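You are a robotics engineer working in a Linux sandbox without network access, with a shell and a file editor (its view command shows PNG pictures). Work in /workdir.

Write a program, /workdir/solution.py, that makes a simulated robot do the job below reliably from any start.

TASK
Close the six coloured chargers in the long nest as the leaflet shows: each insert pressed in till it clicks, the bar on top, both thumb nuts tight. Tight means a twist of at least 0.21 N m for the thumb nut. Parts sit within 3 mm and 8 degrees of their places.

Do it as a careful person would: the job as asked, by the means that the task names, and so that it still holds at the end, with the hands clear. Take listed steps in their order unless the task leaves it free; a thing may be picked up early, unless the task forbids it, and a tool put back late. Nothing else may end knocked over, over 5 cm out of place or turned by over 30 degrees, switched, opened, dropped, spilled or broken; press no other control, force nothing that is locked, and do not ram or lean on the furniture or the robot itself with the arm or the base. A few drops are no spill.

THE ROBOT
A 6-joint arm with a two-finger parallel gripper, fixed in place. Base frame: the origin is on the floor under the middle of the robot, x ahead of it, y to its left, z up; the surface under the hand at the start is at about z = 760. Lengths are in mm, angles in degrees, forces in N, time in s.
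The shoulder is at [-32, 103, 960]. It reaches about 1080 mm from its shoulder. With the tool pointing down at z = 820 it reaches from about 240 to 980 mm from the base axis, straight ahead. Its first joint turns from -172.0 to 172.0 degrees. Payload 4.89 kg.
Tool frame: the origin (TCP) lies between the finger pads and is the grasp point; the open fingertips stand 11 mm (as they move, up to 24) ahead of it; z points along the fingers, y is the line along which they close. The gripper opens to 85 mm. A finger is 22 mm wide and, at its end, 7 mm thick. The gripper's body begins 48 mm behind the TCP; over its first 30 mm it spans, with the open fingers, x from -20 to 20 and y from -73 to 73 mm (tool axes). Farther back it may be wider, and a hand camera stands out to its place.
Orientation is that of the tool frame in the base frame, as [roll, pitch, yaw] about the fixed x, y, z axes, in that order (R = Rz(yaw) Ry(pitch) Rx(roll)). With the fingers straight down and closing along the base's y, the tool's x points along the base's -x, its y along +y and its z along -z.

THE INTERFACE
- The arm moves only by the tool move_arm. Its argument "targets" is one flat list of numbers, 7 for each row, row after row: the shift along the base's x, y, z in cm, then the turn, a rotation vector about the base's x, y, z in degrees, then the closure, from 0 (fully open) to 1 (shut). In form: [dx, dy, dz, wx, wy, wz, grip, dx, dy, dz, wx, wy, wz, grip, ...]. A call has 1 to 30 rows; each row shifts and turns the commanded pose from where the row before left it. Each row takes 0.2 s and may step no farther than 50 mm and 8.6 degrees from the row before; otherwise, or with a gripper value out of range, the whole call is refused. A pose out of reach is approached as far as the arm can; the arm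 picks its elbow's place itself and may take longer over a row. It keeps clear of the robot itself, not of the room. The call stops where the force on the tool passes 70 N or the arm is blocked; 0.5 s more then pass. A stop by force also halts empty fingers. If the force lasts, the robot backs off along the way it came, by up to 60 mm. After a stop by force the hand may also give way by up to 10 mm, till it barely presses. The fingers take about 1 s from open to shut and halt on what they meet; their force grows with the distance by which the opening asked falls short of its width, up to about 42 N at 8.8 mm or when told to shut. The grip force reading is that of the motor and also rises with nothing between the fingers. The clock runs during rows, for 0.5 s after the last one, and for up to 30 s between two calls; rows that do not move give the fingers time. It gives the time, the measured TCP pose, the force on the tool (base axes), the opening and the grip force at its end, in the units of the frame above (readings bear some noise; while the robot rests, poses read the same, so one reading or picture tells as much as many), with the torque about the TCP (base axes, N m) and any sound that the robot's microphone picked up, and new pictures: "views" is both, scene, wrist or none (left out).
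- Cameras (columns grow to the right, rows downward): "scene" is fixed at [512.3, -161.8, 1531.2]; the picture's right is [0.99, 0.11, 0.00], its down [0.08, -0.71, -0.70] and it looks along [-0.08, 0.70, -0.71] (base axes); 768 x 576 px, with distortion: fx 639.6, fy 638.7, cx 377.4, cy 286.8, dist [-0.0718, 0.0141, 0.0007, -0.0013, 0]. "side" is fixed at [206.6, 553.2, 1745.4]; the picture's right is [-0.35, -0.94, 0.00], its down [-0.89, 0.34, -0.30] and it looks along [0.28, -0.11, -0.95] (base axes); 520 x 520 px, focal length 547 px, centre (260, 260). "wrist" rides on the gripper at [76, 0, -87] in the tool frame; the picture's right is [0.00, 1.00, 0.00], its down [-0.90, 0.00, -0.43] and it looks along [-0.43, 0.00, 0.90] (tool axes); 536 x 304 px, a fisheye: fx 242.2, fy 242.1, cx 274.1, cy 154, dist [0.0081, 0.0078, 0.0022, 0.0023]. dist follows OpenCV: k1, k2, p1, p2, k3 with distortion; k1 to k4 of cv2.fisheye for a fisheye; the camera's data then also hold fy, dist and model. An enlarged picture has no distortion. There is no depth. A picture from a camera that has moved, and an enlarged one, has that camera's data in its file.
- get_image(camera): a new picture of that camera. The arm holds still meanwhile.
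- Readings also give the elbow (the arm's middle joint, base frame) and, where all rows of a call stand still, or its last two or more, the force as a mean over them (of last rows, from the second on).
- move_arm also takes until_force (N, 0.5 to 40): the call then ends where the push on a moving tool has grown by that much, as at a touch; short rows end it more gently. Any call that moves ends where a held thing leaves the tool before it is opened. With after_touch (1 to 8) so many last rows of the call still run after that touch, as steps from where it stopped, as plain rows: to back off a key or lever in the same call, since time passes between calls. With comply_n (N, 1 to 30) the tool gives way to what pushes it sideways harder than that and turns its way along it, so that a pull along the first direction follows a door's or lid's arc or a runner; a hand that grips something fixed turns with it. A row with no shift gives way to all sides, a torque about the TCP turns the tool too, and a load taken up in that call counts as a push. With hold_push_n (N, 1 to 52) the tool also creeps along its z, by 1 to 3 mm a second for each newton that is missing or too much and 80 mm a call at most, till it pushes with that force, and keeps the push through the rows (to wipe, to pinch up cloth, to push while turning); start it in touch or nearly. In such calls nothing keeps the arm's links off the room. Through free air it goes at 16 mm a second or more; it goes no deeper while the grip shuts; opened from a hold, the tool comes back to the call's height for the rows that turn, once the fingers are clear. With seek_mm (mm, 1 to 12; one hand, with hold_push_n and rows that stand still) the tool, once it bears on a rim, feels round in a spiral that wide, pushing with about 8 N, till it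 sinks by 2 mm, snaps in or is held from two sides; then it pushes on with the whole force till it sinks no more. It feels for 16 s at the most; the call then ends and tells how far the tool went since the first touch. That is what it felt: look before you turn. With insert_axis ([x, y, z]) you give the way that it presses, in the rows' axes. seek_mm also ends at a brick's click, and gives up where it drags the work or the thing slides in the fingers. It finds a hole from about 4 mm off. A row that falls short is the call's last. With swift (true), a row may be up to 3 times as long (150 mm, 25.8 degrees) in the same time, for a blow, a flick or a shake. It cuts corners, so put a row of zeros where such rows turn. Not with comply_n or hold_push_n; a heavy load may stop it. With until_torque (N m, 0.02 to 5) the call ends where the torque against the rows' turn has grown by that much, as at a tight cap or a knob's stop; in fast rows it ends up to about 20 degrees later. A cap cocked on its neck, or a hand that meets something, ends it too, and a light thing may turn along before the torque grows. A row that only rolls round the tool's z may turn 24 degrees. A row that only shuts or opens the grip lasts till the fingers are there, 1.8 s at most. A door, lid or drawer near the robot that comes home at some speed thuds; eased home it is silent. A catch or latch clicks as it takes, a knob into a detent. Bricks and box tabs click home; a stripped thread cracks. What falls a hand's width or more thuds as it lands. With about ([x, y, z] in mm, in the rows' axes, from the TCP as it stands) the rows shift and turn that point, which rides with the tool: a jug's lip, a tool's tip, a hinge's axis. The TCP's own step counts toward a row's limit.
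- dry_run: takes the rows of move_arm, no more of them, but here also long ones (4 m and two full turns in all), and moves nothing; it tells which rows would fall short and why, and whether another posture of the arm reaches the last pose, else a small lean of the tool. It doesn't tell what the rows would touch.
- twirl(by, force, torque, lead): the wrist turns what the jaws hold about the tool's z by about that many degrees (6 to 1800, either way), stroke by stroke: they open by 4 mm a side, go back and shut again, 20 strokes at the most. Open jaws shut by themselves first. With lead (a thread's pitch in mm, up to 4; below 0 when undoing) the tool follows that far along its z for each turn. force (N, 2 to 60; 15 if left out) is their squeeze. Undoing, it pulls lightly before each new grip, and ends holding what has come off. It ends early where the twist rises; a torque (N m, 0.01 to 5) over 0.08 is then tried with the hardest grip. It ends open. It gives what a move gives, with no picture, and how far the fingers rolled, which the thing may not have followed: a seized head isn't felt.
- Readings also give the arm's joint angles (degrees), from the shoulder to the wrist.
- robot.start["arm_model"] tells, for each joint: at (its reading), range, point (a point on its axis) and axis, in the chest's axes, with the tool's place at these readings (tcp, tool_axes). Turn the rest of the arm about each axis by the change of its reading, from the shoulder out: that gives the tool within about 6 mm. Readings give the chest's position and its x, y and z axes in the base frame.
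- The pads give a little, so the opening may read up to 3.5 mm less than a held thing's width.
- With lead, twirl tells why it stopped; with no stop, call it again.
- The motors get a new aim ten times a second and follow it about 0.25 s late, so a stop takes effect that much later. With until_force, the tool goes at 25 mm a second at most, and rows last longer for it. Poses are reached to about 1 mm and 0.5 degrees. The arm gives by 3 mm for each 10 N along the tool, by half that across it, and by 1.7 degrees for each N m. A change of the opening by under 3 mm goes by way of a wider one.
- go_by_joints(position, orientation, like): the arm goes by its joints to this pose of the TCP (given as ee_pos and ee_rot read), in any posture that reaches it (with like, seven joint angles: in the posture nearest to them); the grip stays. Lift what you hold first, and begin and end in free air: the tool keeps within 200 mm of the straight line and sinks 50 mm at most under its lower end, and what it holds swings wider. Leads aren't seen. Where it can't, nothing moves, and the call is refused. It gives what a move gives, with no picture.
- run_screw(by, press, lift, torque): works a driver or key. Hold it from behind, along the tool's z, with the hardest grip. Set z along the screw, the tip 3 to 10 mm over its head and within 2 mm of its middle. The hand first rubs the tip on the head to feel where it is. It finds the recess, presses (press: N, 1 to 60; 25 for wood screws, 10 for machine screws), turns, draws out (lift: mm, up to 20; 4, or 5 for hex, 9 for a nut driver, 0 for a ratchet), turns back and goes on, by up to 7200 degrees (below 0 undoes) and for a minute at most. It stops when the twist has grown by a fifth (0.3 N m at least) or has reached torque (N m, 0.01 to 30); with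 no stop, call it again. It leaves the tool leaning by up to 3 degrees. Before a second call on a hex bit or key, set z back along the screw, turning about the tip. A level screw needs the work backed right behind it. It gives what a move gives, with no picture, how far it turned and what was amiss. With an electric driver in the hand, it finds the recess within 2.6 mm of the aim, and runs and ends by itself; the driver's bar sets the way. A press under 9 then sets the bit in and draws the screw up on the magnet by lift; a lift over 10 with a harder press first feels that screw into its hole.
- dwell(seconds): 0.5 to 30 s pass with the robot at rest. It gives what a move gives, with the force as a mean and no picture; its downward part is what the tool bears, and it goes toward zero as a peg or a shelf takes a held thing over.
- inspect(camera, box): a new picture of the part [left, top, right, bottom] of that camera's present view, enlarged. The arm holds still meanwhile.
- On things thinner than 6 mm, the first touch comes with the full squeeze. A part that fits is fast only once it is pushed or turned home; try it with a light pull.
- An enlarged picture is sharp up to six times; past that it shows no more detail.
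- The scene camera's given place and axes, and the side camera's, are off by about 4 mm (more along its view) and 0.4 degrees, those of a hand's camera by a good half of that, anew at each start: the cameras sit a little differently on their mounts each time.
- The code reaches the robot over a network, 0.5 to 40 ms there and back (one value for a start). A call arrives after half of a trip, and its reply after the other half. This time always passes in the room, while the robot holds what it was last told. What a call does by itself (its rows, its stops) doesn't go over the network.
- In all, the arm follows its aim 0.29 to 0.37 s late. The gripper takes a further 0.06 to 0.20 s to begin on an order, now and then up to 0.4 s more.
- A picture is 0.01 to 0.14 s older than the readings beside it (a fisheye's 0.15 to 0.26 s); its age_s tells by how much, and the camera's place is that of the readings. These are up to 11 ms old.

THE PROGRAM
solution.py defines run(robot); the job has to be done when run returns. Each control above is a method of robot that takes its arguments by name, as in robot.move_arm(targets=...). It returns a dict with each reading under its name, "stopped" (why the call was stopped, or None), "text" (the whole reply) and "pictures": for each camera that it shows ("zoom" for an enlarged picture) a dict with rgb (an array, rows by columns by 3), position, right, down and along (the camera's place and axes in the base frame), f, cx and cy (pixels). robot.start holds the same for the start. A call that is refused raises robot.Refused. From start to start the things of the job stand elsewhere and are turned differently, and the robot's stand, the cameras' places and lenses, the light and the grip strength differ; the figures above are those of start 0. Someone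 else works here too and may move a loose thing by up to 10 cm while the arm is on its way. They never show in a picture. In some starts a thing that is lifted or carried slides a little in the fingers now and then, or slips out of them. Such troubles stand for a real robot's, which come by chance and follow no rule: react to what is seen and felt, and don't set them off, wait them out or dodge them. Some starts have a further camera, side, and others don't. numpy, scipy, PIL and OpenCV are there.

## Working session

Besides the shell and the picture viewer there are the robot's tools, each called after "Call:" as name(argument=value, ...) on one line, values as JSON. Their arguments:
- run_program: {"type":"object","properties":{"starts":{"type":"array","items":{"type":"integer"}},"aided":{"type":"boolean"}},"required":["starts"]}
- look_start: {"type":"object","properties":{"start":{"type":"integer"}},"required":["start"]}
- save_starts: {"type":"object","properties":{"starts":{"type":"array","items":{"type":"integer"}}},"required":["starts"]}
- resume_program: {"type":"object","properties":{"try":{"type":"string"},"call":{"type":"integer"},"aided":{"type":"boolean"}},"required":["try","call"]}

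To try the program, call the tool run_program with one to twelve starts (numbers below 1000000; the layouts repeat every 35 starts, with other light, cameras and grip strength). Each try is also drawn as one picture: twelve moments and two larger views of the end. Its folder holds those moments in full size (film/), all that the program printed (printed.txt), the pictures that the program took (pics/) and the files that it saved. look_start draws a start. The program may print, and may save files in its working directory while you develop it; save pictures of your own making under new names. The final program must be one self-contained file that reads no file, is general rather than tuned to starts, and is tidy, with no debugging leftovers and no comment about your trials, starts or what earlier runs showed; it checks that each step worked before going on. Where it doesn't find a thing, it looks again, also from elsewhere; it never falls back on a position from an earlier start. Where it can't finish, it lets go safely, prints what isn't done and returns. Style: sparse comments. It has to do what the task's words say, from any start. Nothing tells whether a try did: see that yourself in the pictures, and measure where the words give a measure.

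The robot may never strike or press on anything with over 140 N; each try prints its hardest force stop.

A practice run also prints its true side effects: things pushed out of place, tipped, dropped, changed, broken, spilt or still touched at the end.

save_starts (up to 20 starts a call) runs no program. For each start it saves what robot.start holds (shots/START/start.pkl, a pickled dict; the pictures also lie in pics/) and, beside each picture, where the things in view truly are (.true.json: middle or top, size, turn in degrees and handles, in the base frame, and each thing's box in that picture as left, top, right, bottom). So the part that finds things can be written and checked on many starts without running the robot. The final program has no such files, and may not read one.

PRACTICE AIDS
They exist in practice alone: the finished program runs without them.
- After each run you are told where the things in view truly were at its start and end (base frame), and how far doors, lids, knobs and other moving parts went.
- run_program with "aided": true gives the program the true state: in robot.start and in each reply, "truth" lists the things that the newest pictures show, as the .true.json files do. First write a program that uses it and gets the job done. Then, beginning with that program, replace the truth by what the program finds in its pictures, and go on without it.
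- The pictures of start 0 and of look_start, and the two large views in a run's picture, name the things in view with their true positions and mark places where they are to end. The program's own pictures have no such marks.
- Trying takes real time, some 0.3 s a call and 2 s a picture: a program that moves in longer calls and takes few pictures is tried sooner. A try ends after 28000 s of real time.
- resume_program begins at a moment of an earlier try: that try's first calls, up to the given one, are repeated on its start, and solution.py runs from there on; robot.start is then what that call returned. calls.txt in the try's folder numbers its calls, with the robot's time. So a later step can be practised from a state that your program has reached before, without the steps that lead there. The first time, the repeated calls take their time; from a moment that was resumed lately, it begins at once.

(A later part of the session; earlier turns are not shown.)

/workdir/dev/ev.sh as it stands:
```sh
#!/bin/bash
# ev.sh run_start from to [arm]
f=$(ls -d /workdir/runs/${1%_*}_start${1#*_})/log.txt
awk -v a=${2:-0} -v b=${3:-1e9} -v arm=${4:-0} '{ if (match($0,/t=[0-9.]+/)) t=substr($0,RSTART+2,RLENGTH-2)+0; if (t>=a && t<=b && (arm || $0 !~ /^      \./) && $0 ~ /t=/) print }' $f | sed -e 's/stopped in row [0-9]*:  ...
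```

```bash
cd /workdir && cat src/g_grasp.py src/h_cell.py
```

```text
# ---------------------------------------------------------------- grasps

LEANS = np.arange(-16.5, 17, 1.5)
HOVER, RELEASE = 28.0, 6.5


def box_points(low, high, pitch):
    points = grid(*(np.linspace(a, b, int(np.ceil((b - a) / pitch)) + 1) for a, b in zip(low, high)))
    return points[np.any((points == low) | (points == high), 1)]


def finger_points(opening):
    back = np.arange(6, 39, 4)
    points = np.r_[grid([-9, -4.5, 0, 4.5, 9], [0, 3.5, 7], [0]), grid([-11, 11], [0, 7], [3, *back]),
                   grid([-9, 0, 9], [13], back), box_points((-14, 1, 38), (14, 27, 60), 9.5)]
    points = points * [1, 1, -1] + [0, opening / 2, tip_ahead(opening)]
    return np.r_[points, points * [1, -1, 1]]


HAND_POINTS = np.concatenate([box_points((-20, -72, -95), (20, 72, -55), 21), box_points((65, -16, -115), (97, 16, -84), 17),
                              box_points((-55, -25, -121), (-33, 25, -85), 19)]
                             + [lifted(rounded(86, 86, 43, facets=4), z) for z in range(-85, -190, -20)])


def near_hand(relief, arm, poses):
    """A price for how near the gripper's body and the wrist come to things; infinite for a touch."""
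    points, cost = apply(poses, HAND_POINTS), np.zeros(len(poses))
    for margin, over, price in ((10, 3, np.inf), (18, 10, 12)):
        cost[relief.overlap(points, margin) > -over] += price
    cost[relief.overlap(arm.wrist(place(poses), axis(poses, 'z'))[0], 65) > -75] = np.inf
    return cost


def near_fingers(relief, poses, opening):
    points, cost = apply(poses, finger_points(opening)), np.zeros(len(poses))
    for margin, over, price in ((1, -0.4, np.inf), (2, 0.8, 25), (4, 2, 8)):
        cost[relief.overlap(points, margin) > -over] += price
    return cost


def backed_off(pose, distance):
    """The pose moved up as steeply as the fingers' planes allow."""
    closing = axis(pose, 'y')
    return frame(distance * unit(UP - closing[..., 2:] * closing)) @ pose


class Sides:
    """Two opposite sides of a shape to grip it by, with the tool's pitches, depths and offsets there."""

    def __init__(self, closing, contact, width, pitches, depths, offsets=(0,), price=0.0, exact=True):
        self.closing, self.contact, self.width, self.exact = closing, np.array(contact, float), width, exact
        flip, pitch, self.depth, offset = grid([0, 180], pitches, depths, offsets).T
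        approach = -UP if abs(closing[2]) < 0.5 else Y
        square = frame(contact)
        square[:3, :3] = np.stack([np.cross(closing, approach), closing, approach], 1)
        self.tools = square @ rot('y', pitch) @ rot('z', flip) @ shift(offset, 0, self.depth - tip_ahead(width))
        self.prices = price + 2.5 * np.abs(self.depth - depths[0]) + np.abs(offset)

    def picks(self, part, relief, arm, leans):
        """Cost, tool in the part's frame, tool pose and opening of each grasp that can take the part."""
        index, lean = grid(np.arange(len(self.tools)), leans).T
        index = index.astype(int)
        tools = about(self.contact, lean[:, None] * axis(self.tools[index], 'x')) @ self.tools[index]
        poses = part.pose @ tools
        tilt = angle(axis(poses, 'z'), -UP)
        cost = self.prices[index] + 0.3 * tilt + 4 * np.abs(lean) + 10 * ~arm.reaches(poses, 10)
        keep = (tilt < 62) & (np.abs(axis(poses, 'y')[:, 2]) < 0.55) & arm.reaches(poses)
        keep &= self.depth[index] - self.width / 2 * np.sin(np.radians(np.abs(lean))) > 1.9
        keep[keep] = relief.overlap(apply(poses[keep], finger_points(self.width)), 1) < 0.4
        keep = np.flatnonzero(keep)[np.argsort(cost[keep])[:1500]]
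        poses, openings = poses[keep], self.width + np.array([12, 8.5, 5.5])
        room = np.array([near_fingers(relief, poses, opening) + 5 * k for k, opening in enumerate(openings)])
        cost = cost[keep] + room.min(0) + near_hand(relief, arm, poses)
        opening, free = openings[room.argmin(0)], np.isfinite(cost)
        free &= relief.overlap(apply(backed_off(poses, HOVER), finger_points(openings[1])), 1) < 0
        return [column[free] for column in (cost, tools[keep], poses, opening)]

    def landing(self, poses, relief, arm, leeway):
        """A price for letting go at these tool poses, where the fingers may stop short by the leeway."""
        short = relief.overlap(apply(poses, finger_points(self.width + 3)))
        poses = raised(poses, np.maximum(short, 0))
        tilt = angle(axis(poses, 'z'), -UP)
        free = (short < leeway + 0.4) & (tilt < 62) & arm.reaches(poses) & arm.reaches(raised(poses, 50))
        cost = np.where(free, 0.3 * tilt + np.maximum(short, 0), np.inf)
        cost[free] += near_hand(relief, arm, poses[free])
        return cost


CASING_SIDES = [Sides(Y, (0, 0, -5), 20.4, span(40, 5), (8, 5, 3)),
                Sides(X, (0, 0, -7), 37.5, span(90, 5), (7, 5.5, 4), span(5, 2.5), 15),
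                Sides(UP, (0, 0, -28.5), 57.0, np.arange(0, 360, 10), (7, 5), span(3, 3), 30, exact=False)]
SIDES = {INSERT: [Sides(Y, (0, 0, -1.5), 16.0, span(60, 5), (5.5, 4, 2.5), span(5, 5)),
                  Sides(X, (0, 0, -1.5), 37.0, span(120, 5), (6, 5, 4), span(6, 3), 15),
                  Sides(X, (0, 0, -19), 29.6, np.r_[span(40, 10) - 90, span(40, 10) + 90], (5, 3, 2), exact=False),
                  Sides(UP, (0, 0, -19), 39.0, np.arange(0, 360, 10), (5, 3, 2), span(12, 3), 20, exact=False)],
         NUT: [Sides(axis(rot('z', yaw), 'x'), (0, 0, -5.5), 29.7, span(180, 7.5), (4.5, 3), span(8, 4))
               for yaw in range(0, 180, 30)],
         BAR: [Sides(Y, (0, 0, 0), 26.0, [0], (9.5, 8, 7, 6, 5.5, 5, 4.5), span(20, 20))],
         **{shape: CASING_SIDES for shape in CASINGS.values()}}


class Grasp:
    def __init__(self, sides, index, cost, pose, opening):
        self.sides, self.index, self.cost, self.pose, self.opening = sides, index, cost, pose, opening

    def held(self, part, tool):
        """The part's pose in the hand once the pads have centred it and squared it about the tool's axis."""
        hold = inv(tool) @ part.pose
        contact, closing = apply(hold, self.sides.contact), hold[:3, :3] @ self.sides.closing
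        return shift(y=-contact[1]) @ about(contact, UP * np.degrees(closing[0] * np.sign(closing[1]))) @ hold


def seen_in_hand(part, sides, tool, view):
    """The held part as the view shows it. One view tells little of depth, so a slide has to be plain to count."""
    contact = apply(part.pose, sides.contact)
    basis = frame(contact - place(tool)) @ tool
    if part.shape is BAR:
        return fit(part, [view], (), (0, 0.2, 1, 0.5, 1, 0.3), basis, (4, 2, 1.2))
    sight = apply(inv(basis), place(view.camera))
    basis = basis @ rot('y', np.degrees(np.arctan2(sight[0], sight[2])))

    def tried(pose):
        thing = fit(Thing(part.shape, pose), [view], (), (1.2, 0.7, 0.01, 2.5, 3, 2.5), basis, (3, 1.5, 1.2))
        slide = inv(basis) @ thing.pose @ inv(part.pose) @ basis
        size = norm(place(slide) * [1, 0, 1]) ** 2 + norm(turn_of(slide)) ** 2 / 8
        return rating(thing, [view], doubt=400) - 0.01 * min(size / 1.3, size / 24 + 4.7), thing

    turns = [0, 14, -14] if sides.closing[0] and part.shape is not NUT else [0]
    found = [tried(basis @ shift(across) @ rot('y', pitch) @ inv(basis) @ part.pose @ rot('z', turn))
             for across, pitch, turn in grid(span(5, 2.5), span(30, 15), turns)]
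    for _, thing in sorted(found, key=first)[-3:]:
        found += [tried(frame(depth * axis(basis, 'z')) @ thing.pose) for depth in span(6, 1)]
    thing = max(found, key=first)[1]
    return thing if rating(thing, [view]) > 0.3 else part


def grasps(part, places, room, relief, arm, failed=(), parking=False):
    """Grasps, best first, that take the part clear of `room` and put it in one of the places clear of `relief`."""
    leeway = 0 if parking else {INSERT: 15, NUT: 5}.get(part.shape, 0)
    found = []
    for leans in ([0], LEANS if parking else LEANS[np.abs(LEANS) <= 6]):
        for sides in (sides for sides in SIDES[part.shape] if parking or (sides.exact and failed.count(sides) < 2)):
            cost, tools, poses, openings = sides.picks(part, room, arm, leans)
            for index, target in enumerate(places if len(cost) else []):
                total = cost + sides.landing(target @ tools, relief, arm, leeway) + 40 * failed.count(sides)
                best = total.argmin()
                if np.isfinite(total[best]):
                    found.append(Grasp(sides, index, total[best], poses[best], openings[best]))
        if found:
            break
    return sorted(found, key=lambda grasp: grasp.cost)
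# ---------------------------------------------------------------- looking

TILES = [(-200, -170), (-200, 70), (10, 70), (220, 70), (220, -170), (10, -170)]
OUTER_TILES = [(-110, -330), (-370, -260), (-370, -20), (330, -60), (330, -260), (110, -330)]
ROLLS = span(165, 30)
SURE = 0.42


class Cell:
    """What is known of the bench, and the ways to look at it."""

    def __init__(self, robot):
        self.robot, self.arm = robot, Arm(robot)
        self.mount = Mount()
        self.lens = View(robot.start['pictures']['wrist'], Mount())
        self.eye = inv(self.arm.pose) @ self.lens.given
        self.bench = BENCH
        self.tray, self.nest, self.leaflet = (Thing(shape, UPRIGHT) for shape in (TRAY, NEST, LEAFLET))
        self.ground = self.held = None
        self.loose, self.fitted, self.overviews = [], {}, []

    def things(self, without=None):
        known = [self.tray, self.nest, self.leaflet, *self.loose, *self.fitted.values()]
        return [thing for thing in known if thing is not without and thing.score > SURE]

    def relief(self, without=None):
        return self.ground.plus([thing for thing in self.things(without) if thing is not self.leaflet])

    def walled(self, relief):
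        return relief.plus([self.leaflet, Thing(SCREW_MACHINE, self.tray.pose)])

    def travel(self, goal, rest=0):
        """Goes up, over and down, no higher than it must, and by touch where the way down is narrow."""
        arm, relief = self.arm, self.ground and self.relief()
        points = np.r_[HAND_POINTS, finger_points(arm.opening), finger_points(MAX_OPENING * (1 - arm.closure))]
        if self.held:
            points = np.r_[points, apply(self.held.pose, box_points(*self.held.shape.bounds, 10))]
        for height in range(110 if self.held else 180, 360, 12):
            over = [arm.eased(raised(T, max(0.0, self.bench + height - T[2, 3]))) for T in (arm.aim, goal)]
            way = apply(np.array([arm.eased(T) for T in over[:1] + arm.path(*over, step=12)]), points)
            if not relief or (relief.overlap(way, 14).max() < -12 and way[..., 2].min() > self.bench + 75):
                break
        narrow = min(relief.overlap(apply(goal, points), 5) + 5, over[1][2, 3] - goal[2, 3]) if relief else 0
        stopped = arm.move(*over, raised(goal, max(narrow, 0)), rest=rest)
        if stopped or (narrow > 0 and arm.feel(goal, 5, 4)):
            raise Trouble(stopped or 'the hand met something on its way down')

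    def zoom(self, point, half):
        local = apply(inv(self.arm.pose @ self.eye), point)
        reach = np.clip(self.lens.focal[0] * np.arctan(half / norm(local)), 45, self.lens.size[1] / 2 - 1)
        middle = np.clip(self.lens.pixels(local), reach, self.lens.size - reach)
        reply = self.robot.inspect(camera='wrist', box=[int(v) for v in (*(middle - reach), *(middle + reach))])
        note(truth=reply.get('truth'))
        return View(reply['pictures']['zoom'], self.mount, self.arm.pose, self.arm.opening)

    def look(self, point, half, distance, toward=UP, subject=None, rolls=ROLLS):
        """A picture round the point, from as near to the given direction as reach and clear sight allow."""
        arm, focal, middle = self.arm, self.lens.focal[0], self.lens.centre[1]
        reach = max(45, focal * np.arctan(half / distance))
        rows = np.linspace(reach + 1, max(reach + 1, 172 - reach), 2)
        a, b, roll, row, scale = grid(span(1.2, 0.15), span(1.2, 0.15), rolls, rows, [1, 1.25, 1.5]).T
        back = unit(unit(toward) + np.c_[a, b, 0 * a])
        pitch = angle(axis(self.eye, 'z'), UP) - np.degrees((middle - row) / focal)
        poses = arm.pose_at(point + back * distance * scale[:, None], -back, roll) @ rot('y', pitch) @ frame(-place(self.eye))
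        cost = (3 * angle(back, toward) + 200 * scale + angle(axis(poses, 'z'), -UP)
                + np.abs(arm.posture(poses)[1] - arm.posture(arm.aim)[1]) / 6)
        outline = apply(poses, np.r_[lifted(np.zeros((5, 2)), [20, -40, -100, -170, -240]), [place(self.eye)]])
        free = arm.reaches(poses, 10) & (outline[..., 2].min(1) > self.bench + (120 if self.ground else 300))
        if self.ground:
            relief = self.relief(subject)
            free &= relief.overlap(np.hstack([outline, arm.wrist(place(poses), axis(poses, 'z'))[0] - 60 * UP]), 85) < -15
            if subject:
                cost += 100 * (relief.overlap(point + back[:, None] * np.arange(10, 100, 4)[:, None], 6) > 0)
        if not free.any():
            return None
        self.travel(poses[np.where(free, cost, np.inf).argmin()], rest=2)
        return self.zoom(point, half)

    def looks(self, *wishes):
        return [view for view in (self.look(*wish) for wish in wishes) if view]

    def find_fixtures(self):
        """Finds the tray, the nest and the leaflet from high above."""
        scene = View(self.robot.start['pictures']['scene'], Mount())
        aim, guess = aimed_at(scene, BENCH), find_large(TRAY, BENCH + TRAY_HEIGHT, [scene], 550)[1]
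        centres = [guess.middle + 60 * unit(self.arm.base - guess.middle) * [1, 1, 0]] if guess else []
        centres += [aim + offset for offset in ((0, 0, 0), (250, 0, 0), (0, 250, 0), (-250, 0, 0), (0, -250, 0))]
        self.overviews, tray, nest = [], (0.0, None), (0.0, None)
        for centre in centres:
            for view in self.looks((centre, 320, 480)):
                self.overviews.append(view)
                tray = max(tray, find_large(TRAY, BENCH + TRAY_HEIGHT, [view], 350), key=first)
                nest = max(nest, find_large(NEST, BENCH + NEST_HEIGHT, [view], 350), key=first)
                note('fixtures', tray[0], nest[0], views=[view], things=[tray[1], nest[1]])
            if tray[0] > 0.33 and nest[0] > (0.4 if self.fitted else 0.6):
                break
        else:
            raise Trouble('the nest or the tray was not found')
        self.tray.pose, self.nest.pose = tray[1].pose, nest[1].pose
        self.fit_tray(self.overviews)
        self.ground = self.walled(Relief(np.r_[place(self.tray.pose)[:2] - Relief.SIZE / 2, self.bench]))
        self.measure_nest()

    def fit_tray(self, views):
        """Fits the tray, which also matches fairly well one pocket off, and the leaflet behind it."""
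        shifted = self.tray.pose @ shift(span(TRAY_PITCH, TRAY_PITCH))
        self.tray = best_fit(TRAY, shifted, views, self.things(self.tray), (5, 5, 0.5, 0, 0, 1.2), (12, 6, 3))[1]
        foot = self.tray.pose @ shift(45, 160, 1.5 - TRAY_HEIGHT)
        self.leaflet = fit_leaflet(Thing(LEAFLET, foot @ rot('x', 60)), views, 12, (25, 10, 4, 2))

    def measure_nest(self):
        """Fits the nest closely and turns it so that its sticker is at -y; the varied rolls give the camera's mount."""
        nest, corners = self.nest, ((-1, -1), (-1, 1), (1, 1), (1, -1))
        views = self.looks(*((apply(nest.pose, 70 * along * X), 110, 270, UP + 0.5 * across * axis(nest.pose, 'y'), None, rolls)
                             for (along, across), rolls in zip(corners, np.split(ROLLS, 4))))
        fit(nest, views + self.overviews, self.things(), (3, 3, 2, 0.2, 0.2, 1), reaches=(6, 3, 1.5, 1.5), mount=self.mount)
        sides = [sticker_seen(nest.pose @ rot('z', turn), views) for turn in (0, 180)]
        note('nest', place(nest.pose), rating(nest, views), sides, place(self.mount.error), views=views, things=[nest])
        if rating(nest, views, self.things()) < 0.5 or max(sides) < 2 * min(sides) + 0.1:
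            raise Trouble('the front of the nest was not made out')
        nest.pose = flat(*place(nest.pose), heading(axis(nest.pose, 'x')) + 180 * np.argmax(sides))
        self.bench = self.ground.origin[2] = nest.pose[2, 3] - NEST_HEIGHT

    def follow_nest(self, views):
        """Refits the nest, which can slide; returns whether it is still about where it was."""
        fit(self.nest, views, self.things(), (3, 3, 0, 0, 0, 1), reaches=(6, 3, 1.5))
        return rating(self.nest, views, self.things()) > 0.55

    def survey(self, shapes, due, expected, wide):
        """Looks over the bench for the loose parts, also in the expected poses; only those due can be on the nest."""
        self.arm.ask(MAX_OPENING)
        self.loose = []
        views = self.looks(*((apply(self.tray.pose, np.r_[tile, -TRAY_HEIGHT]), 175, 420)
                             for tile in TILES + OUTER_TILES * wide))
        if not self.follow_nest(views):
            self.find_fixtures()
        self.fit_tray(views + self.overviews)
        others = self.things()
        found = find_parts([shape for shape in shapes if shape is not BAR], views, self.bench, self.tray, self.nest, others, wide)
        found += find_bar(views, self.bench, others) if BAR in shapes else []
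        found += [best_fit(shape, self.nest.pose @ poses, views, others, (2, 2, 3, 2, 2, 0)) for shape, poses in expected]
        for score, part in sorted(found, key=first, reverse=True):
            part.score = score
            x, y, _ = apply(inv(self.tray.pose), part.middle)
            early = part.shape not in due and covers(self.nest, part.middle)
            known = any(thing.takes_in(part) and (thing.shape is INSERT or part.shape is not INSERT)
                        for thing in self.fitted.values())
            double = any(thing.takes_in(part) and part.takes_in(thing) for thing in self.loose)
            if score > 0.25 and abs(x) < 400 and y < 175 and not (early or known or double):
                self.loose.append(part)
        self.ground = self.walled(clutter(self.ground.origin, views, self.things()))
        note('survey', [(t.shape.name, round(t.score, 2), apply(inv(self.tray.pose), t.middle).round()) for t in self.loose],
             views=views, things=self.things())

    def look_round(self, part):
        """Looks at a part from all sides, to tell how much room there is beside it."""
        views = self.looks(*((part.middle, 140, 300, UP + 0.7 * axis(rot('z', yaw), 'x')) for yaw in (0, 90, 180, 270)))
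        self.ground = self.walled(clutter(self.ground.origin, views, self.things(), self.ground))
        note('look round', views=views, things=self.things())

    def study(self, part):
        """Fits a part closely from two sides; returns the views, or nothing if the part is not there."""
        across, unsure = unit(np.cross(axis(part.pose, 'x'), UP)), part.score <= SURE
        if part.shape is BAR:
            views = self.looks(*((apply(part.pose, 120 * side * X), 70, 250, UP + 0.3 * side * across) for side in (1, -1)))
        else:
            views = self.looks(*((part.middle, 45, 240, UP + 0.5 * side * across, part) for side in (1, -1)))
        poses, spread = [part.pose], (2, 2, 2, 1, 0.5, 1)
        if part.shape is not BAR:
            poses.append(part.pose @ about(max(part.shape.middle[2], -20) * UP, (0, 180, 0)))
            poses += [part.pose @ frame(turn=size * way) for size in (18, -18, 38, -38) for way in np.eye(3)]
            spread = (2, 2, 2, 6, 6, 5)
        part.score, thing = best_fit(part.shape, poses, views, self.things(part), spread, (5, 2.5, 1.3), 0.62)
        note('study', part.shape.name, part.score, thing.middle, angle(axis(thing.pose, 'z'), UP), views=views, things=[thing])
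        if part.score < SURE or (part.shape is INSERT and axis(thing.pose, 'z')[2] < -0.7):
            # Something else, or an insert of the stock, which stands on its cap: it is still in the way.
            if not (unsure or covers(self.tray, part.middle) or covers(self.nest, part.middle)):
                self.ground = self.ground.plus([part if part.score < SURE else thing])
            return []
        part.pose = thing.pose
        if unsure:
            self.ground = self.ground.minus(part, 8)
        return views
```

```bash
cd /workdir && cat src/i_job.py; cat dev/e14.py; cat dev/build.py; cat dev/lib.py
```

```text
# ---------------------------------------------------------------- the job

SEARCH = [(0, 0), (0, 0), (2, 0), (-2, 0), (4, 0), (-4, 0), (0, 1.5), (0, -1.5)]
TWIST, PITCH = 0.3, 1.25


class Seat:
    """A place in the nest, and the heights over it at which a part enters, is surely in, and may be let go."""

    def __init__(self, name, shape, x, z, heights):
        self.name, self.shape, self.x, self.z = name, shape, x, z
        self.entry, self.begun, self.allowance = heights


STEPS = [[Seat(f'{colour} casing {k + 1}', CASINGS[colour], POCKETS[k], 24, (33, 10, 3.5)) for k, colour in enumerate(ORDER)],
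         [Seat(f'insert {k + 1}', INSERT, x, 27, (37, 25, 21)) for k, x in enumerate(POCKETS)],
         [Seat('bar', BAR, 0, 40, (24, 22, 3.5))],
         [Seat(f'thumb nut {k + 1}', NUT, x, 56, (13, 0, 8.5)) for k, x in enumerate((-STUD, STUD))]]


class Job(Cell):
    def __init__(self, robot):
        super().__init__(robot)
        self.failures = []

    def failed(self, part):
        """The sides by which the part could not be taken where it is; None for a look that did not bear it out."""
        return [sides for spot, sides in self.failures if norm(spot - part.middle) < 12]

    def open_seats(self):
        return [seat for step in STEPS for seat in step if seat not in self.fitted]

    def targets(self, seat):
        """The poses in which a part is right in its seat."""
        pose = self.nest.pose @ shift(seat.x, 0, seat.z)
        if seat.shape is INSERT:
            casing = self.fitted[STEPS[0][STEPS[1].index(seat)]].pose
            skew = (heading(axis(casing, 'x')) - heading(axis(pose, 'x'))) % 180
            return [flat(*place(casing)[:2], pose[2, 3], heading(axis(pose, 'x')) + skew)]
        turns = {BAR: (0, 180), NUT: range(0, 360, 60)}.get(seat.shape, (90, -90))
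        return [pose @ rot('z', turn) for turn in turns]

    def sits(self, part, seat):
        error = inv(self.targets(seat)[0]) @ part.pose
        skew = 0 if part.shape is NUT else (heading(axis(error, 'x')) + 90) % 180 - 90
        return (norm(place(error)[:2]) < 3.5 and -4 < error[2, 3] < seat.allowance
                and angle(axis(error, 'z'), UP) < 9 and abs(skew) < 9)

    def pick(self, part, grasp, views):
        """Takes the part after a last look at it, and lifts it clear."""
        arm, others = self.arm, self.things(part)
        self.failures.append((part.middle, grasp.sides))
        arm.ask(grasp.opening)
        self.travel(arm.eased(backed_off(grasp.pose, HOVER)), rest=2)
        view = self.zoom(part.middle, 80 if part.shape is BAR else 36)
        before = part.pose
        fit(part, views + [view], others, (1, 1, 1, 1, 1, 1), reaches=(2.5, 1.3))
        note('last look', rating(part, [view], others), place(part.pose) - place(before), views=[view], things=[part])
        if rating(part, [view], others) < 0.1:
            raise Trouble(f'the {part.shape.name} is no longer there')
        goal = frame(apply(part.pose, grasp.sides.contact) - apply(before, grasp.sides.contact)) @ grasp.pose
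        if arm.feel(arm.eased(backed_off(goal, HOVER - 9)), 5) or arm.feel(goal, 5, 4):
            if arm.pose[2, 3] > goal[2, 3] + 2.5:
                raise Trouble(f'the fingers met something above the {part.shape.name}')
            arm.move(raised(arm.aim, 0.6))
        arm.grip(0)
        if abs(arm.opening - grasp.sides.width) > (2.5 if grasp.sides.exact else 4.5):
            arm.grip(grasp.opening)
            raise Trouble(f'the {part.shape.name} was not gripped')
        self.failures = [(spot, sides) for spot, sides in self.failures if norm(spot - part.middle) > 12]
        self.loose.remove(part)
        self.held = Thing(part.shape, grasp.held(part, arm.pose))
        note('gripped', place(arm.pose) - place(goal), arm.opening)
        stopped = arm.move(backed_off(arm.aim, HOVER), step=14)
        if stopped:
            raise Trouble(stopped)

    def check_grip(self, grasp):
        if abs(self.arm.opening - grasp.sides.width) > 4.5:
            raise Trouble(f'the {self.held.shape.name} has slipped')

    def measure_hold(self, grasp):
        """Corrects the part's pose in the hand from a picture, as it may have slid."""
        self.check_grip(grasp)
        tool, shape = self.arm.pose, self.held.shape
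        view = self.zoom(apply(tool @ self.held.pose, shape.middle / 2), 70 if shape is BAR else 38)
        seen = seen_in_hand(Thing(shape, tool @ self.held.pose), grasp.sides, tool, view)
        note('hold', rating(seen, [view]), apply(inv(tool), apply(seen.pose, grasp.sides.contact)) - apply(self.held.pose, grasp.sides.contact), turn_of(inv(tool) @ seen.pose @ inv(self.held.pose)), views=[view], things=[seen])
        self.held.pose = inv(tool) @ seen.pose

    def let_go(self, opening):
        self.arm.grip(opening)
        self.held = None
        self.arm.move(backed_off(self.arm.aim, 40), step=20)

    def put(self, grasp, seat, target):
        """Lowers the held part into its seat, trying beside it where it catches."""
        arm, above = self.arm, seat.entry + 11
        self.travel(raised(target @ inv(self.held.pose), above), rest=2)
        for along, across in SEARCH:
            self.measure_hold(grasp)
            if seat.shape is NUT:
                target = frame(place(target)) @ rot('z', heading(axis(arm.pose @ self.held.pose, 'x')))
            closing = axis(arm.pose, 'y')
            goal = frame(along * np.cross(closing, UP) + across * closing) @ target @ inv(self.held.pose)
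            if not np.isfinite(grasp.sides.landing(goal[None], self.relief(), arm, seat.allowance + 3)[0]):
                raise Trouble(f'the {seat.shape.name} has turned in the fingers')
            arm.move(raised(goal, above))
            arm.feel(raised(goal, seat.entry + 2), 3, 2)
            for force in (3, 8):
                arm.feel(raised(goal, -3), force)
                height = (arm.pose @ self.held.pose)[2, 3] - target[2, 3]
                note('lowered', (along, across), force, height, (place(arm.pose) - place(goal))[:2])
                if not seat.allowance < height < seat.begun:
                    break
            self.check_grip(grasp)
            if height < seat.allowance or (seat.shape is NUT and height < seat.entry + 1 and self.on_stud()):
                return self.let_go(grasp.sides.width + RELEASE)
            arm.move(raised(goal, above), step=15, rest=2)
        raise Trouble(f'the {seat.name} does not go in')

    def on_stud(self):
        """Feels round with the nut until the stud holds it from the sides."""
        felt = self.arm.send([self.arm.aim] * 2, hold_push_n=5, seek_mm=5, insert_axis=[0, 0, -1])
        self.arm.reset_aim()
        note('seek', felt)
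        return 'two sides' in (felt or '')

    def parking_places(self, part, relief):
        """Poses for the part on clear ground, roomiest first; one that stands on its head is laid on its side."""
        tray, pose = self.tray.pose, part.pose @ rot('x', 90) if axis(part.pose, 'z')[2] < -0.7 else part.pose
        turned = Thing(part.shape, pose)
        resting = frame(-np.r_[turned.middle[:2], turned.corners[:, 2].min()]) @ pose
        if part.shape is BAR:
            skew = (heading(axis(tray, 'x')) - heading(axis(pose, 'x')) + 90) % 180 - 90
            poses = frame(apply(tray, grid([0], span(72, 6), [0]))) @ rot('z', skew) @ resting
            outline = apply(poses, grid(span(160, 8), span(13, 13), [0]))
            return poses[relief.under(outline, 8).max(1) < TRAY_HEIGHT + 3]
        spots = apply(tray, grid(span(270, 30), np.arange(-330, -100, 20), [0]))
        spots[:, 2] = self.bench
        room = sum(relief.under(spots, margin) == 0 for margin in (45, 55, 70, 90))
        order = np.argsort(0.002 * norm(spots - part.middle) - room)
        poses = [frame(spot) @ rot('z', heading(self.arm.base - spot) - heading(axis(pose, 'z')) + turn) @ resting
                 for spot in spots[order][room[order] > 0][:30:6] for turn in (35, -35, 75, -75)]
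        return np.reshape(poses, (-1, 4, 4))

    def set_down(self, pose):
        """Rests the held part at the pose, by touch, and lets go."""
        arm, shape = self.arm, self.held.shape
        goal, opening = pose @ inv(self.held.pose), self.arm.opening
        self.travel(arm.eased(raised(goal, 25)))
        if not arm.feel(raised(goal, -12), 3):
            raise Trouble('there is no ground to set the part on')
        part = Thing(shape, arm.pose @ self.held.pose)
        self.let_go(opening + 10)
        self.loose.append(part)

    def across_nest(self, point):
        """The two poses with the tool straight down at the point and closing along the nest, and their rolls."""
        poses = flat(*point, heading(axis(self.nest.pose, 'x')) + np.array([90, -90])) @ TOOL_DOWN
        return poses, self.arm.posture(poses)[1]

    def fingertips_at(self, point, opening):
        poses, rolls = self.across_nest(point)
        return poses[np.abs(rolls).argmin()] @ shift(z=-tip_ahead(opening))

    def press(self, seat):
        arm = self.arm
        goal = self.fingertips_at(place(self.targets(seat)[0]), 0)
        arm.ask(0)
        self.travel(raised(goal, 24), rest=3)
        for force in (15, 25, 36):
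            arm.feel(raised(goal, -16), force)
            height = arm.pose[2, 3] - goal[2, 3]
            note('pressed', force, height, arm.sounds)
            arm.move(raised(goal, 30))
            if height < -4:
                break
            if height < 3 and (force > 30 or any('snap' in sound or 'click' in sound for sound in arm.sounds)):
                return
        raise Trouble(f'the {seat.name} does not click in')

    def tighten(self, seat):
        """Runs the nut down until the twist is reached, with the fingers low enough to hold it all the way."""
        arm = self.arm
        goal = self.fingertips_at(place(self.targets(seat)[0]) - 8.5 * UP, 30)
        arm.ask(44)
        self.travel(raised(goal, 28))
        arm.feel(raised(goal, 20), 6)
        for _ in range(6):
            if arm.feel(arm.pose_at(place(goal), -UP, arm.posture(arm.aim)[1]), 6):
                raise Trouble(f'the fingers met the {seat.name}')
            reply = arm.read(self.robot.twirl(by=1500, force=15, torque=TWIST, lead=PITCH))
            arm.reset_aim()
            arm.ask(max(arm.opening, 44))
            note('twirl', arm.pose[2, 3] - goal[2, 3], reply['stopped'], reply['text'].split('strokes:')[-1][:3].strip())
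            if reply['stopped']:
                break
        arm.move(raised(arm.aim, 40))
        if 'torque' not in (reply['stopped'] or ''):
            raise Trouble(f'the {seat.name} is not tight')

    def confirm(self):
        """Looks at the nest; forgets what is not in its seat. The nuts are known by their twist."""
        over = apply(self.nest.pose, 25 * UP)
        views = self.looks((over, 165, 300, UP, None, np.clip(self.across_nest(over)[1], -165, 165)))
        if not self.follow_nest(views):
            raise Trouble('the nest has moved')
        missing = []
        for seat, thing in self.fitted.items():
            if seat.shape is not NUT and not any(other.shape is not NUT and other.z > seat.z
                                                 and covers(self.fitted[other], thing.middle) for other in self.fitted):
                fit(thing, views, self.things(), (1.5, 1.5, 0, 0, 0, 2), reaches=(4, 2))
                thing.score = rating(thing, views, self.things())
                if thing.score < 0.3 or not self.sits(thing, seat):
                    missing.append(seat)
        note('confirm', rating(self.nest, views, self.things()),
             [(s.name, round(t.score, 2), place(inv(self.nest.pose @ shift(s.x, 0, s.z)) @ t.pose)) for s, t in self.fitted.items()],
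             views=views, things=[self.nest, *self.fitted.values()])
        for seat in missing:
            del self.fitted[seat]
        if missing:
            raise Trouble(f'the {missing[0].name} is not in its seat')

    def finish(self, seat, pose):
        if seat.shape is INSERT:
            self.press(seat)
        elif seat.shape is NUT:
            self.tighten(seat)
        self.fitted[seat] = Rider(seat.shape, pose, self.nest)
        self.confirm()

    def choices(self, part, seats):
        """The seats for the part that nothing else lies on, each with the poses that are right there."""
        others = [other for other in self.loose if other is not part and other.score > SURE]
        return [(seat, target) for seat in seats if seat.shape is part.shape for target in self.targets(seat)
                if all(norm(other.middle - place(target)) > 32 for other in others)]

    def advance(self, seats):
        """Brings one part into one of the seats, or nearer to it; what lies on the nest comes first."""
        parts = [part for part in self.loose if any(seat.shape is part.shape for seat in seats)]
        parts.sort(key=lambda part: len(self.failed(part)) - part.score
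                   - (part.score > SURE and covers(self.nest, part.middle)))
        self.arm.sounds.clear()
        stuck = []
        for part in parts:
            likely = part.score > 0.55 and not self.failed(part)
            views = self.study(part)
            if not views:
                self.loose.remove(part)
                self.failures.append((part.middle, None))
                if likely and part.score < SURE:
                    raise Trouble(f'the {part.shape.name} is not where it was seen')
                continue
            for seat, target in sorted(self.choices(part, seats), key=lambda choice: norm(turn_of(inv(choice[1]) @ part.pose))):
                if self.sits(part, seat):
                    self.loose.remove(part)
                    return self.finish(seat, target)
            if self.bring(part, seats, views, self.relief(part)):
                return None
            stuck.append((part, views))
        for part, views in stuck:
            self.look_round(part)
            if any(self.bring(part, seats, views, room) for room in (self.relief(part), self.relief(part).shrunk())):
                return None
        raise Trouble(f'no {seats[0].shape.name} was found that can be taken')

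    def detour(self, part, places, room, relief):
        """The best way to the places by a stop on clear ground: (cost, grasp, stop), if there is one."""
        stops, ways = self.parking_places(part, relief), {}
        for grasp in grasps(part, stops, room, relief, self.arm, self.failed(part), parking=True):
            if grasp.index not in ways:
                onward = grasps(Thing(part.shape, stops[grasp.index]), places, relief, relief, self.arm)
                ways[grasp.index] = (grasp.cost + (onward[0].cost if onward else np.inf), grasp, stops[grasp.index])
        return min(ways.values(), key=first, default=(np.inf, None, None))

    def bring(self, part, seats, views, room):
        """Takes the part, clear of `room`, to a seat or to a stop on the way; returns whether there was a grasp."""
        choices, relief = self.choices(part, seats), self.relief(part)
        places = [target for _, target in choices]
        direct = grasps(part, places, room, relief, self.arm, self.failed(part))
        if not direct or direct[0].cost > 70:
            cost, grasp, stop = self.detour(part, places, room, relief)
            if cost + 20 < (direct[0].cost if direct else np.inf):
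                note('park', SIDES[part.shape].index(grasp.sides), grasp.cost, cost, angle(axis(grasp.pose, 'z'), -UP), grasp.opening, place(stop))
                self.pick(part, grasp, views)
                self.set_down(stop)
                return True
        if direct:
            grasp, (seat, target) = direct[0], choices[direct[0].index]
            note('direct', seat.name, SIDES[part.shape].index(grasp.sides), grasp.cost, angle(axis(grasp.pose, 'z'), -UP), grasp.opening)
            self.pick(part, grasp, views)
            self.put(grasp, seat, target)
            self.finish(seat, target)
        return bool(direct)

    def check_nuts(self):
        """Tries the nuts once more, as each may have eased the other."""
        for seat in STEPS[-1]:
            self.finish(seat, self.fitted.pop(seat).pose)

    def free_hand(self):
        """Rises, and sets down whatever is still in the fingers."""
        arm = self.arm
        arm.move(backed_off(arm.aim, 30), step=15)
        if self.held and arm.opening > 4:
            part = Thing(self.held.shape, arm.pose @ self.held.pose)
            for pose in self.parking_places(part, self.relief()):
                if arm.reaches(pose @ inv(self.held.pose)):
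                    return self.set_down(pose)
        self.held = None
        return arm.move(raised(arm.aim, max(0.0, self.bench + 190 - arm.aim[2, 3])))

    def run(self):
        self.find_fixtures()
        troubles, progress, lost = 0, 0, True
        for _ in range(90):
            seats = next(filter(None, ([seat for seat in step if seat not in self.fitted] for step in STEPS)), [])
            if troubles > 7:
                break
            try:
                if lost:
                    if troubles:
                        self.free_hand()
                    expected = [(seat.shape, shift(seat.x, 0, seat.z + np.linspace(0, seat.entry, 4)))
                                for seat in seats if seat.shape in (BAR, NUT)]
                    self.survey({seat.shape for seat in self.open_seats()}, {seat.shape for seat in seats}, expected, troubles > 1)
                    lost = False
                if not seats:
                    return self.check_nuts()
                self.advance(seats)
                if len(self.fitted) > progress:
                    troubles, progress = 0, len(self.fitted)
            except Trouble as trouble:
                print('Looking again:', trouble)
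                note('TROUBLE', trouble)
                troubles, lost = troubles + 1, True


def run(robot):
    job = Job(robot)
    try:
        job.run()
    except Trouble as trouble:
        print('Stopped:', trouble)
    job.free_hand()
    left = [seat.name for seat in job.open_seats()]
    print('Not done: ' + ', '.join(left) if left else 'Done: six chargers closed and clamped.')
def put_as(job, part, poses):
    views = job.study(part); relief = job.relief(part)
    g = grasps(part, poses, relief, relief, job.arm, parking=True)[0]
    note('setup', g.cost, angle(axis(g.pose, 'z'), -UP))
    job.pick(part, g, views); job.set_down(poses[g.index]); return job.loose[-1]

def run(robot):
    del STEPS[:3]
    job = Job(robot); job.find_fixtures(); job.find_fixtures = lambda: None
    job.survey({NUT}, {NUT}, [], False)
    for k, part in enumerate([p for p in job.loose if p.score > 0.6][:2]):
        try:
            side = job.parking_places(Thing(NUT, part.pose @ rot('x', 180)), job.relief(part))
            side = np.r_[side, side @ about((0, 0, -8), (180, 0, 0))]
            side = np.concatenate([side @ rot('z', t) for t in range(0, 360, 60)])
            part = put_as(job, part, side)
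            if k == 0:
                at = np.r_[part.middle[:2], job.bench]
                put_as(job, part, np.array([frame(at) @ rot('z', t) @ rot('x', 180) for t in range(0, 360, 30)]))
        except (Trouble, IndexError) as e:
            note('TROUBLE setup', e); job.free_hand()
    job.tighten = lambda seat: None
    job.check_nuts = lambda: None
    job.run(); job.free_hand(); print([s.name for s in job.open_seats()])
import ast, glob, sys
files = sorted(glob.glob('/workdir/src/*.py'))
parts = [open(f).read().strip('\n') + '\n' for f in files]
if sys.argv[1:] == ['final']:
    text = '\n\n'.join(parts); lines = text.split('\n'); drop = set()
    for node in ast.walk(ast.parse(text)):
        if isinstance(node, ast.Expr) and isinstance(node.value, ast.Call) and getattr(node.value.func, 'id', '') == 'note':
            drop |= set(range(node.lineno - 1, node.end_lineno))
    text = '\n'.join(l for k, l in enumerate(lines) if k not in drop)
else:
    parts.insert(1, open('/workdir/dev/note.py').read())
    text = '\n\n'.join(parts + [open(f'/workdir/dev/{n}.py').read() for n in sys.argv[1:]])
compile(text, 'solution.py', 'exec'); open('/workdir/solution.py', 'w').write(text); print(len(text.split('\n')), 'lines')
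import sys, json, glob, pickle, numpy as np, cv2
sys.path.insert(0,'/workdir/dev')
from mont import mont
np.set_printoptions(suppress=True,linewidth=170,precision=2)
def load_pic(png):
    d=json.load(open(png[:-4]+'.json')); d['rgb']=cv2.imread(png)[...,::-1].copy()
    for k in ('position','right','down','along'): d[k]=np.array(d[k],float)
    return d
def truth(s):
    T={}
    for f in glob.glob(f'/workdir/shots/{s}/pics/*.true.json'):
        for t in json.load(open(f))['things']: T[(t['name'],tuple(t['centre']))]=t
    return list(T.values())
def source(*names): return '\n\n'.join(open(f'/workdir/src/{n}.py').read().rstrip('\n')+'\n' for n in names)
def data(run):
    s,C,T,out=pickle.load(open(f'/workdir/runs/{run}/data.pkl','rb'))
    for o in out: o[2]['rgb']=cv2.imdecode(o[2]['rgb'],1)
    return s,C,T,out
def overlay(thing,view,others=(),img=None,col=(255,0,255),k=1):
    import builtins
    G=sys._getframe(1).f_globals
    img=cv2.resize(view.rgb[...,::-1],None,fx=k,fy=k,interpolation=cv2.INTER_CUBIC) if img is None else img
    p=thing.shape.contours(G['apply'](G['inv'](thing.pose),G['place'](view.camera)))[0]
    p=G['apply'](thing.pose,p); p=p[view.shows(p,G['neighbours'](thing,others))]
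    for u in view.project(p): cv2.circle(img,tuple(np.rint(((u+.5)*k-.5)*8).astype(int)),9,col,-1,cv2.LINE_AA,3)
    return img
def dbg(run,k):
    G=sys._getframe(1).f_globals
    vs,ts=pickle.load(open(glob.glob(f'/workdir/runs/{run}/dbg/{k:03d}.pkl')[0],'rb')); out=[]; m=G['Mount']()
    for jpg,d,err in vs:
        v=G['View'].__new__(G['View']); v.__dict__.update(d); v.rgb=cv2.imdecode(jpg,1); m.error=err; v.mount=m; out.append(v)
    SH={s.name:s for s in [*G['CASINGS'].values()]+[G[n] for n in ('INSERT','NUT','BAR','NEST','TRAY','LEAFLET')]}
    return out,[G['Thing'](SH[n],p) for n,p in ts]
```

```bash
cd /workdir && W=200 dev/ev.sh 027_2 | head -80; cat dev/show.py; cat /tmp/ed.py
```

```text
t=4 [001] fixtures 0.49 0.88
t=25 [002] nest [554.01 356.89 800.65] 0.97 [1.0, 0.0] [-0.18 -1.18 0.45] | truth closing nest [ 0.01 -0.09 -25.85] yaw 116.0 tilt 0
t=44 [003] survey [('thumb nut', 0.86, ([154., 22., 7.])), ('thumb nut', 0.8, ([-156., -33., 4.])), ('thumb nut', 0.41, ([116., -71., 6.])), ('thumb nut', 0.32, ([-22., -77., 6.]))]
t=59 [004] study thumb nut 0.8 [772.94 453.39 795.09] 0.3 | truth thumb nut [-0.06 0.39 -0.91] yaw 134.0 tilt 0
t=59 setup 26.91 29.78
t=75 [005] last look 0.73 [-0.04 -0.01 -0.05] | truth thumb nut [-0.06 0.41 -0.96] yaw 134.0 tilt 0
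t=80 gripped [-0.41 0.14 -0.14] 29.3
t=100 [006] study thumb nut 0.23 [437.5 295.7 776.56] 108.57 | truth thumb nut [0.5 2.7 2.56] yaw -156.0 tilt 90
t=100 TROUBLE setup list index out of range
t=116 [007] study thumb nut 0.78 [514.79 633.78 792.2 ] 0.17 | truth thumb nut [-0.21 -0.22 -0.8 ] yaw -45.0 tilt 0
t=116 setup 34.64 37.37
t=136 [008] last look 0.83 [ 0.04 -0.08 -0.12] | truth thumb nut [-0.21 -0.27 -0.92] yaw -45.0 tilt 0
t=139 TROUBLE setup the fingers met something above the thumb nut
t=160 [009] survey [('thumb nut', 0.79, ([-156., -33., 5.])), ('thumb nut', 0.43, ([116., -73., 7.])), ('thumb nut', 0.33, ([-25., -56., 6.]))]
t=177 [010] study thumb nut 0.24 [680.45 411.9 798.42] 161.72 | truth yellow casing [-2.55 -7.1 5.42] yaw 45.0 tilt 0
t=186 [011] study thumb nut 0.22 [589.15 526.14 799.97] 143.29 | truth yellow casing [ 4.15 10.14 6.97] yaw 45.0 tilt 0
t=197 [012] study thumb nut 0.78 [514.79 633.83 792.15] 0.22 | truth thumb nut [-0.21 -0.17 -0.85] yaw -45.0 tilt 0
t=197 direct thumb nut 1 0 0.07 0.22 41.7
t=201 [013] last look 0.75 [ 0. -0.02 0.05] | truth thumb nut [-0.21 -0.19 -0.8 ] yaw -45.0 tilt 0
t=205 gripped [-0.61 0.07 -0.23] 30.1
t=212 [014] hold 0.9 [ 0.11 0.16 -1.13] [0.04 0.59 0.27] | truth thumb nut [-0.54 0.19 -0.07] yaw 71.0 tilt 0
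t=217 lowered (0, 0) 3 12.47 [ 0.23 -0.28]
t=224 seek stopped in row 2: it sank and bears again, or is held from two sides; the commanded pose is now the measured one
t=229 [015] confirm 0.95 [('th
t=229 TROUBLE no thumb nut was found that can be taken
t=252 [016] survey [('thumb nut', 0.43, ([116., -73., 7.])), ('thumb nut', 0.34, ([-24., -59., 6.]))]
t=266 [017] study thumb nut 0.25 [680.45 411.72 798.56] 162.83 | truth yellow casing [-2.55 -7.28 5.56] yaw 45.0 tilt 0
t=274 [018] study thumb nut 0.22 [588.75 525.63 799.68] 144.72 | truth yellow casing [3.75 9.63 6.68] yaw 45.0 tilt 0
t=274 TROUBLE no thumb nut was found that can be taken
t=313 [019] survey [('thumb nut', 0.43, ([116., -72., 7.])), ('thumb nut', 0.39, ([-25., -63., 15.]))]
t=337 [020] study thumb nut 0.21 [680.89 410.19 799.4 ] 144.88 | truth yellow casing [-2.11 -8.81 6.4 ] yaw 45.0 tilt 0
t=344 [021] study thumb nut 0.26 [586.3 522.76 803.09] 91.45 | truth yellow casing [ 1.3 6.76 10.09] yaw 45.0 tilt 0
t=344 TROUBLE no thumb nut was found that can be taken
t=383 [022] survey [('thumb nut', 0.43, ([-25., -60., 15.])), ('thumb nut', 0.43, ([116., -71., 7.])), ('thumb nut', 0.27, ([-22., -74., 15.]))]
t=408 [023] study thumb nut 0.32 [584.99 517.09 803.05] 48.0 | truth yellow casing [-0.01 1.09 10.05] yaw 45.0 tilt 0
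t=415 [024] study thumb nut 0.28 [585.24 525.34 806.6 ] 109.48 | truth yellow casing [ 0.24 9.34 13.6 ] yaw 45.0 tilt 0
t=422 [025] study thumb nut 0.23 [680.65 411.87 799.14] 164.67 | truth yellow casing [-2.35 -7.13 6.14] yaw 45.0 tilt 0
t=422 TROUBLE no thumb nut was found that can be taken
t=462 [026] survey [('thumb nut', 0.45, ([-26., -62., 15.])), ('thumb nut', 0.43, ([117., -72., 7.])), ('thumb nut', 0.27, ([112., -52., 15.]))]
t=491 [027] study thumb nut 0.21 [694.45 427.59 804.07] 91.36 | truth yellow casing [11.45 8.59 11.07] yaw 45.0 tilt 0
t=498 [028] study thumb nut 0.29 [586.71 523.36 803.78] 89.52 | truth yellow casing [ 1.71 7.36 10.78] yaw 45.0 tilt 0
t=507 [029] study thumb nut 0.28 [683.1 409.84 794.91] 36.04 | truth yellow casing [ 0.1 -9.16 1.91] yaw 45.0 tilt 0
t=507 TROUBLE no thumb nut was found that can be taken
t=547 [030] survey [('thumb nut', 0.44, ([115., -73., 7.])), ('thumb nut', 0.42, ([-26., -62., 15.])), ('thumb nut', 0.26, ([-20., -74., 15.]))]
t=575 [031] study thumb nut 0.29 [583.49 510.64 802.6 ] 87.46 | truth yellow casing [-1.51 -5.36 9.6 ] yaw 45.0 tilt 0
t=583 [032] study thumb nut 0.21 [680.16 409.72 799.28] 143.11 | truth yellow casing [-2.84 -9.28 6.28] yaw 45.0 tilt 0
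t=590 [033] study thumb nut 0.3 [585.36 525.45 806.96] 111.16 | truth yellow casing [ 0.36 9.45 13.96] yaw 45.0 tilt 0
t=590 TROUBLE no thumb nut was found that can be taken
t=629 [034] survey [('thumb nut', 0.43, ([116., -72., 7.])), ('thumb nut', 0.41, ([-25., -63., 15.]))]
t=651 [035] study thumb nut 0.28 [682.86 409.83 795.37] 36.17 | truth yellow casing [-0.14 -9.17 2.37] yaw 45.0 tilt 0
t=658 [036] study thumb nut 0.25 [586.03 522.74 802.9 ] 92.68 | truth yellow casing [1.03 6.74 9.9 ] yaw 45.0 tilt 0
t=658 TROUBLE no thumb nut was found that can be taken
t=696 [037] survey [('thumb nut', 0.44, ([115., -73., 6.])), ('thumb nut', 0.41, ([-25., -64., 15.]))]
t=717 [038] study thumb nut 0.22 [679.71 409.64 799.73] 143.44 | truth yellow casing [-3.29 -9.36 6.73] yaw 45.0 tilt 0
t=724 [039] study thumb nut 0.25 [586.18 522.7 802.59] 92.17 | truth yellow casing [1.18 6.7 9.59] yaw 45.0 tilt 0
t=724 TROUBLE no thumb nut was found that can be taken
import sys; sys.path.insert(0,'/workdir/dev')
from lib import *
ims=[]; size=int(sys.argv[1]); cols=int(sys.argv[2])
for a in sys.argv[3:]:
    r,ks=a.split(':'); r=r.replace('_','_start')
    for k in ks.split(','):
        im=cv2.imread(glob.glob(f'/workdir/runs/{r}/dbg/{int(k):03d}_*.jpg')[0])
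        for y in range(0,im.shape[0],536):
            for x in range(0,im.shape[1],536):
                t=cv2.resize(im[y:y+536,x:x+536],(size,size),interpolation=cv2.INTER_AREA)
                if t.max()>10: cv2.putText(t,a.split(':')[0]+':'+k,(3,14),0,.5,(0,255,255),1); ims.append(t)
mont(ims,'/tmp/m.jpg',cols)

def sub(p,old,new,count=1):
    p='/workdir/src/'+p+'.py'; s=open(p).read(); assert old in s,(p,old); open(p,'w').write(s.replace(old,new) if count==0 else s.replace(old,new,count))
def between(p,a,b,new):
    p='/workdir/src/'+p+'.py'; s=open(p).read(); i=s.index(a); j=s.index(b,i) if b else len(s); open(p,'w').write(s[:i]+new+s[j:])
```

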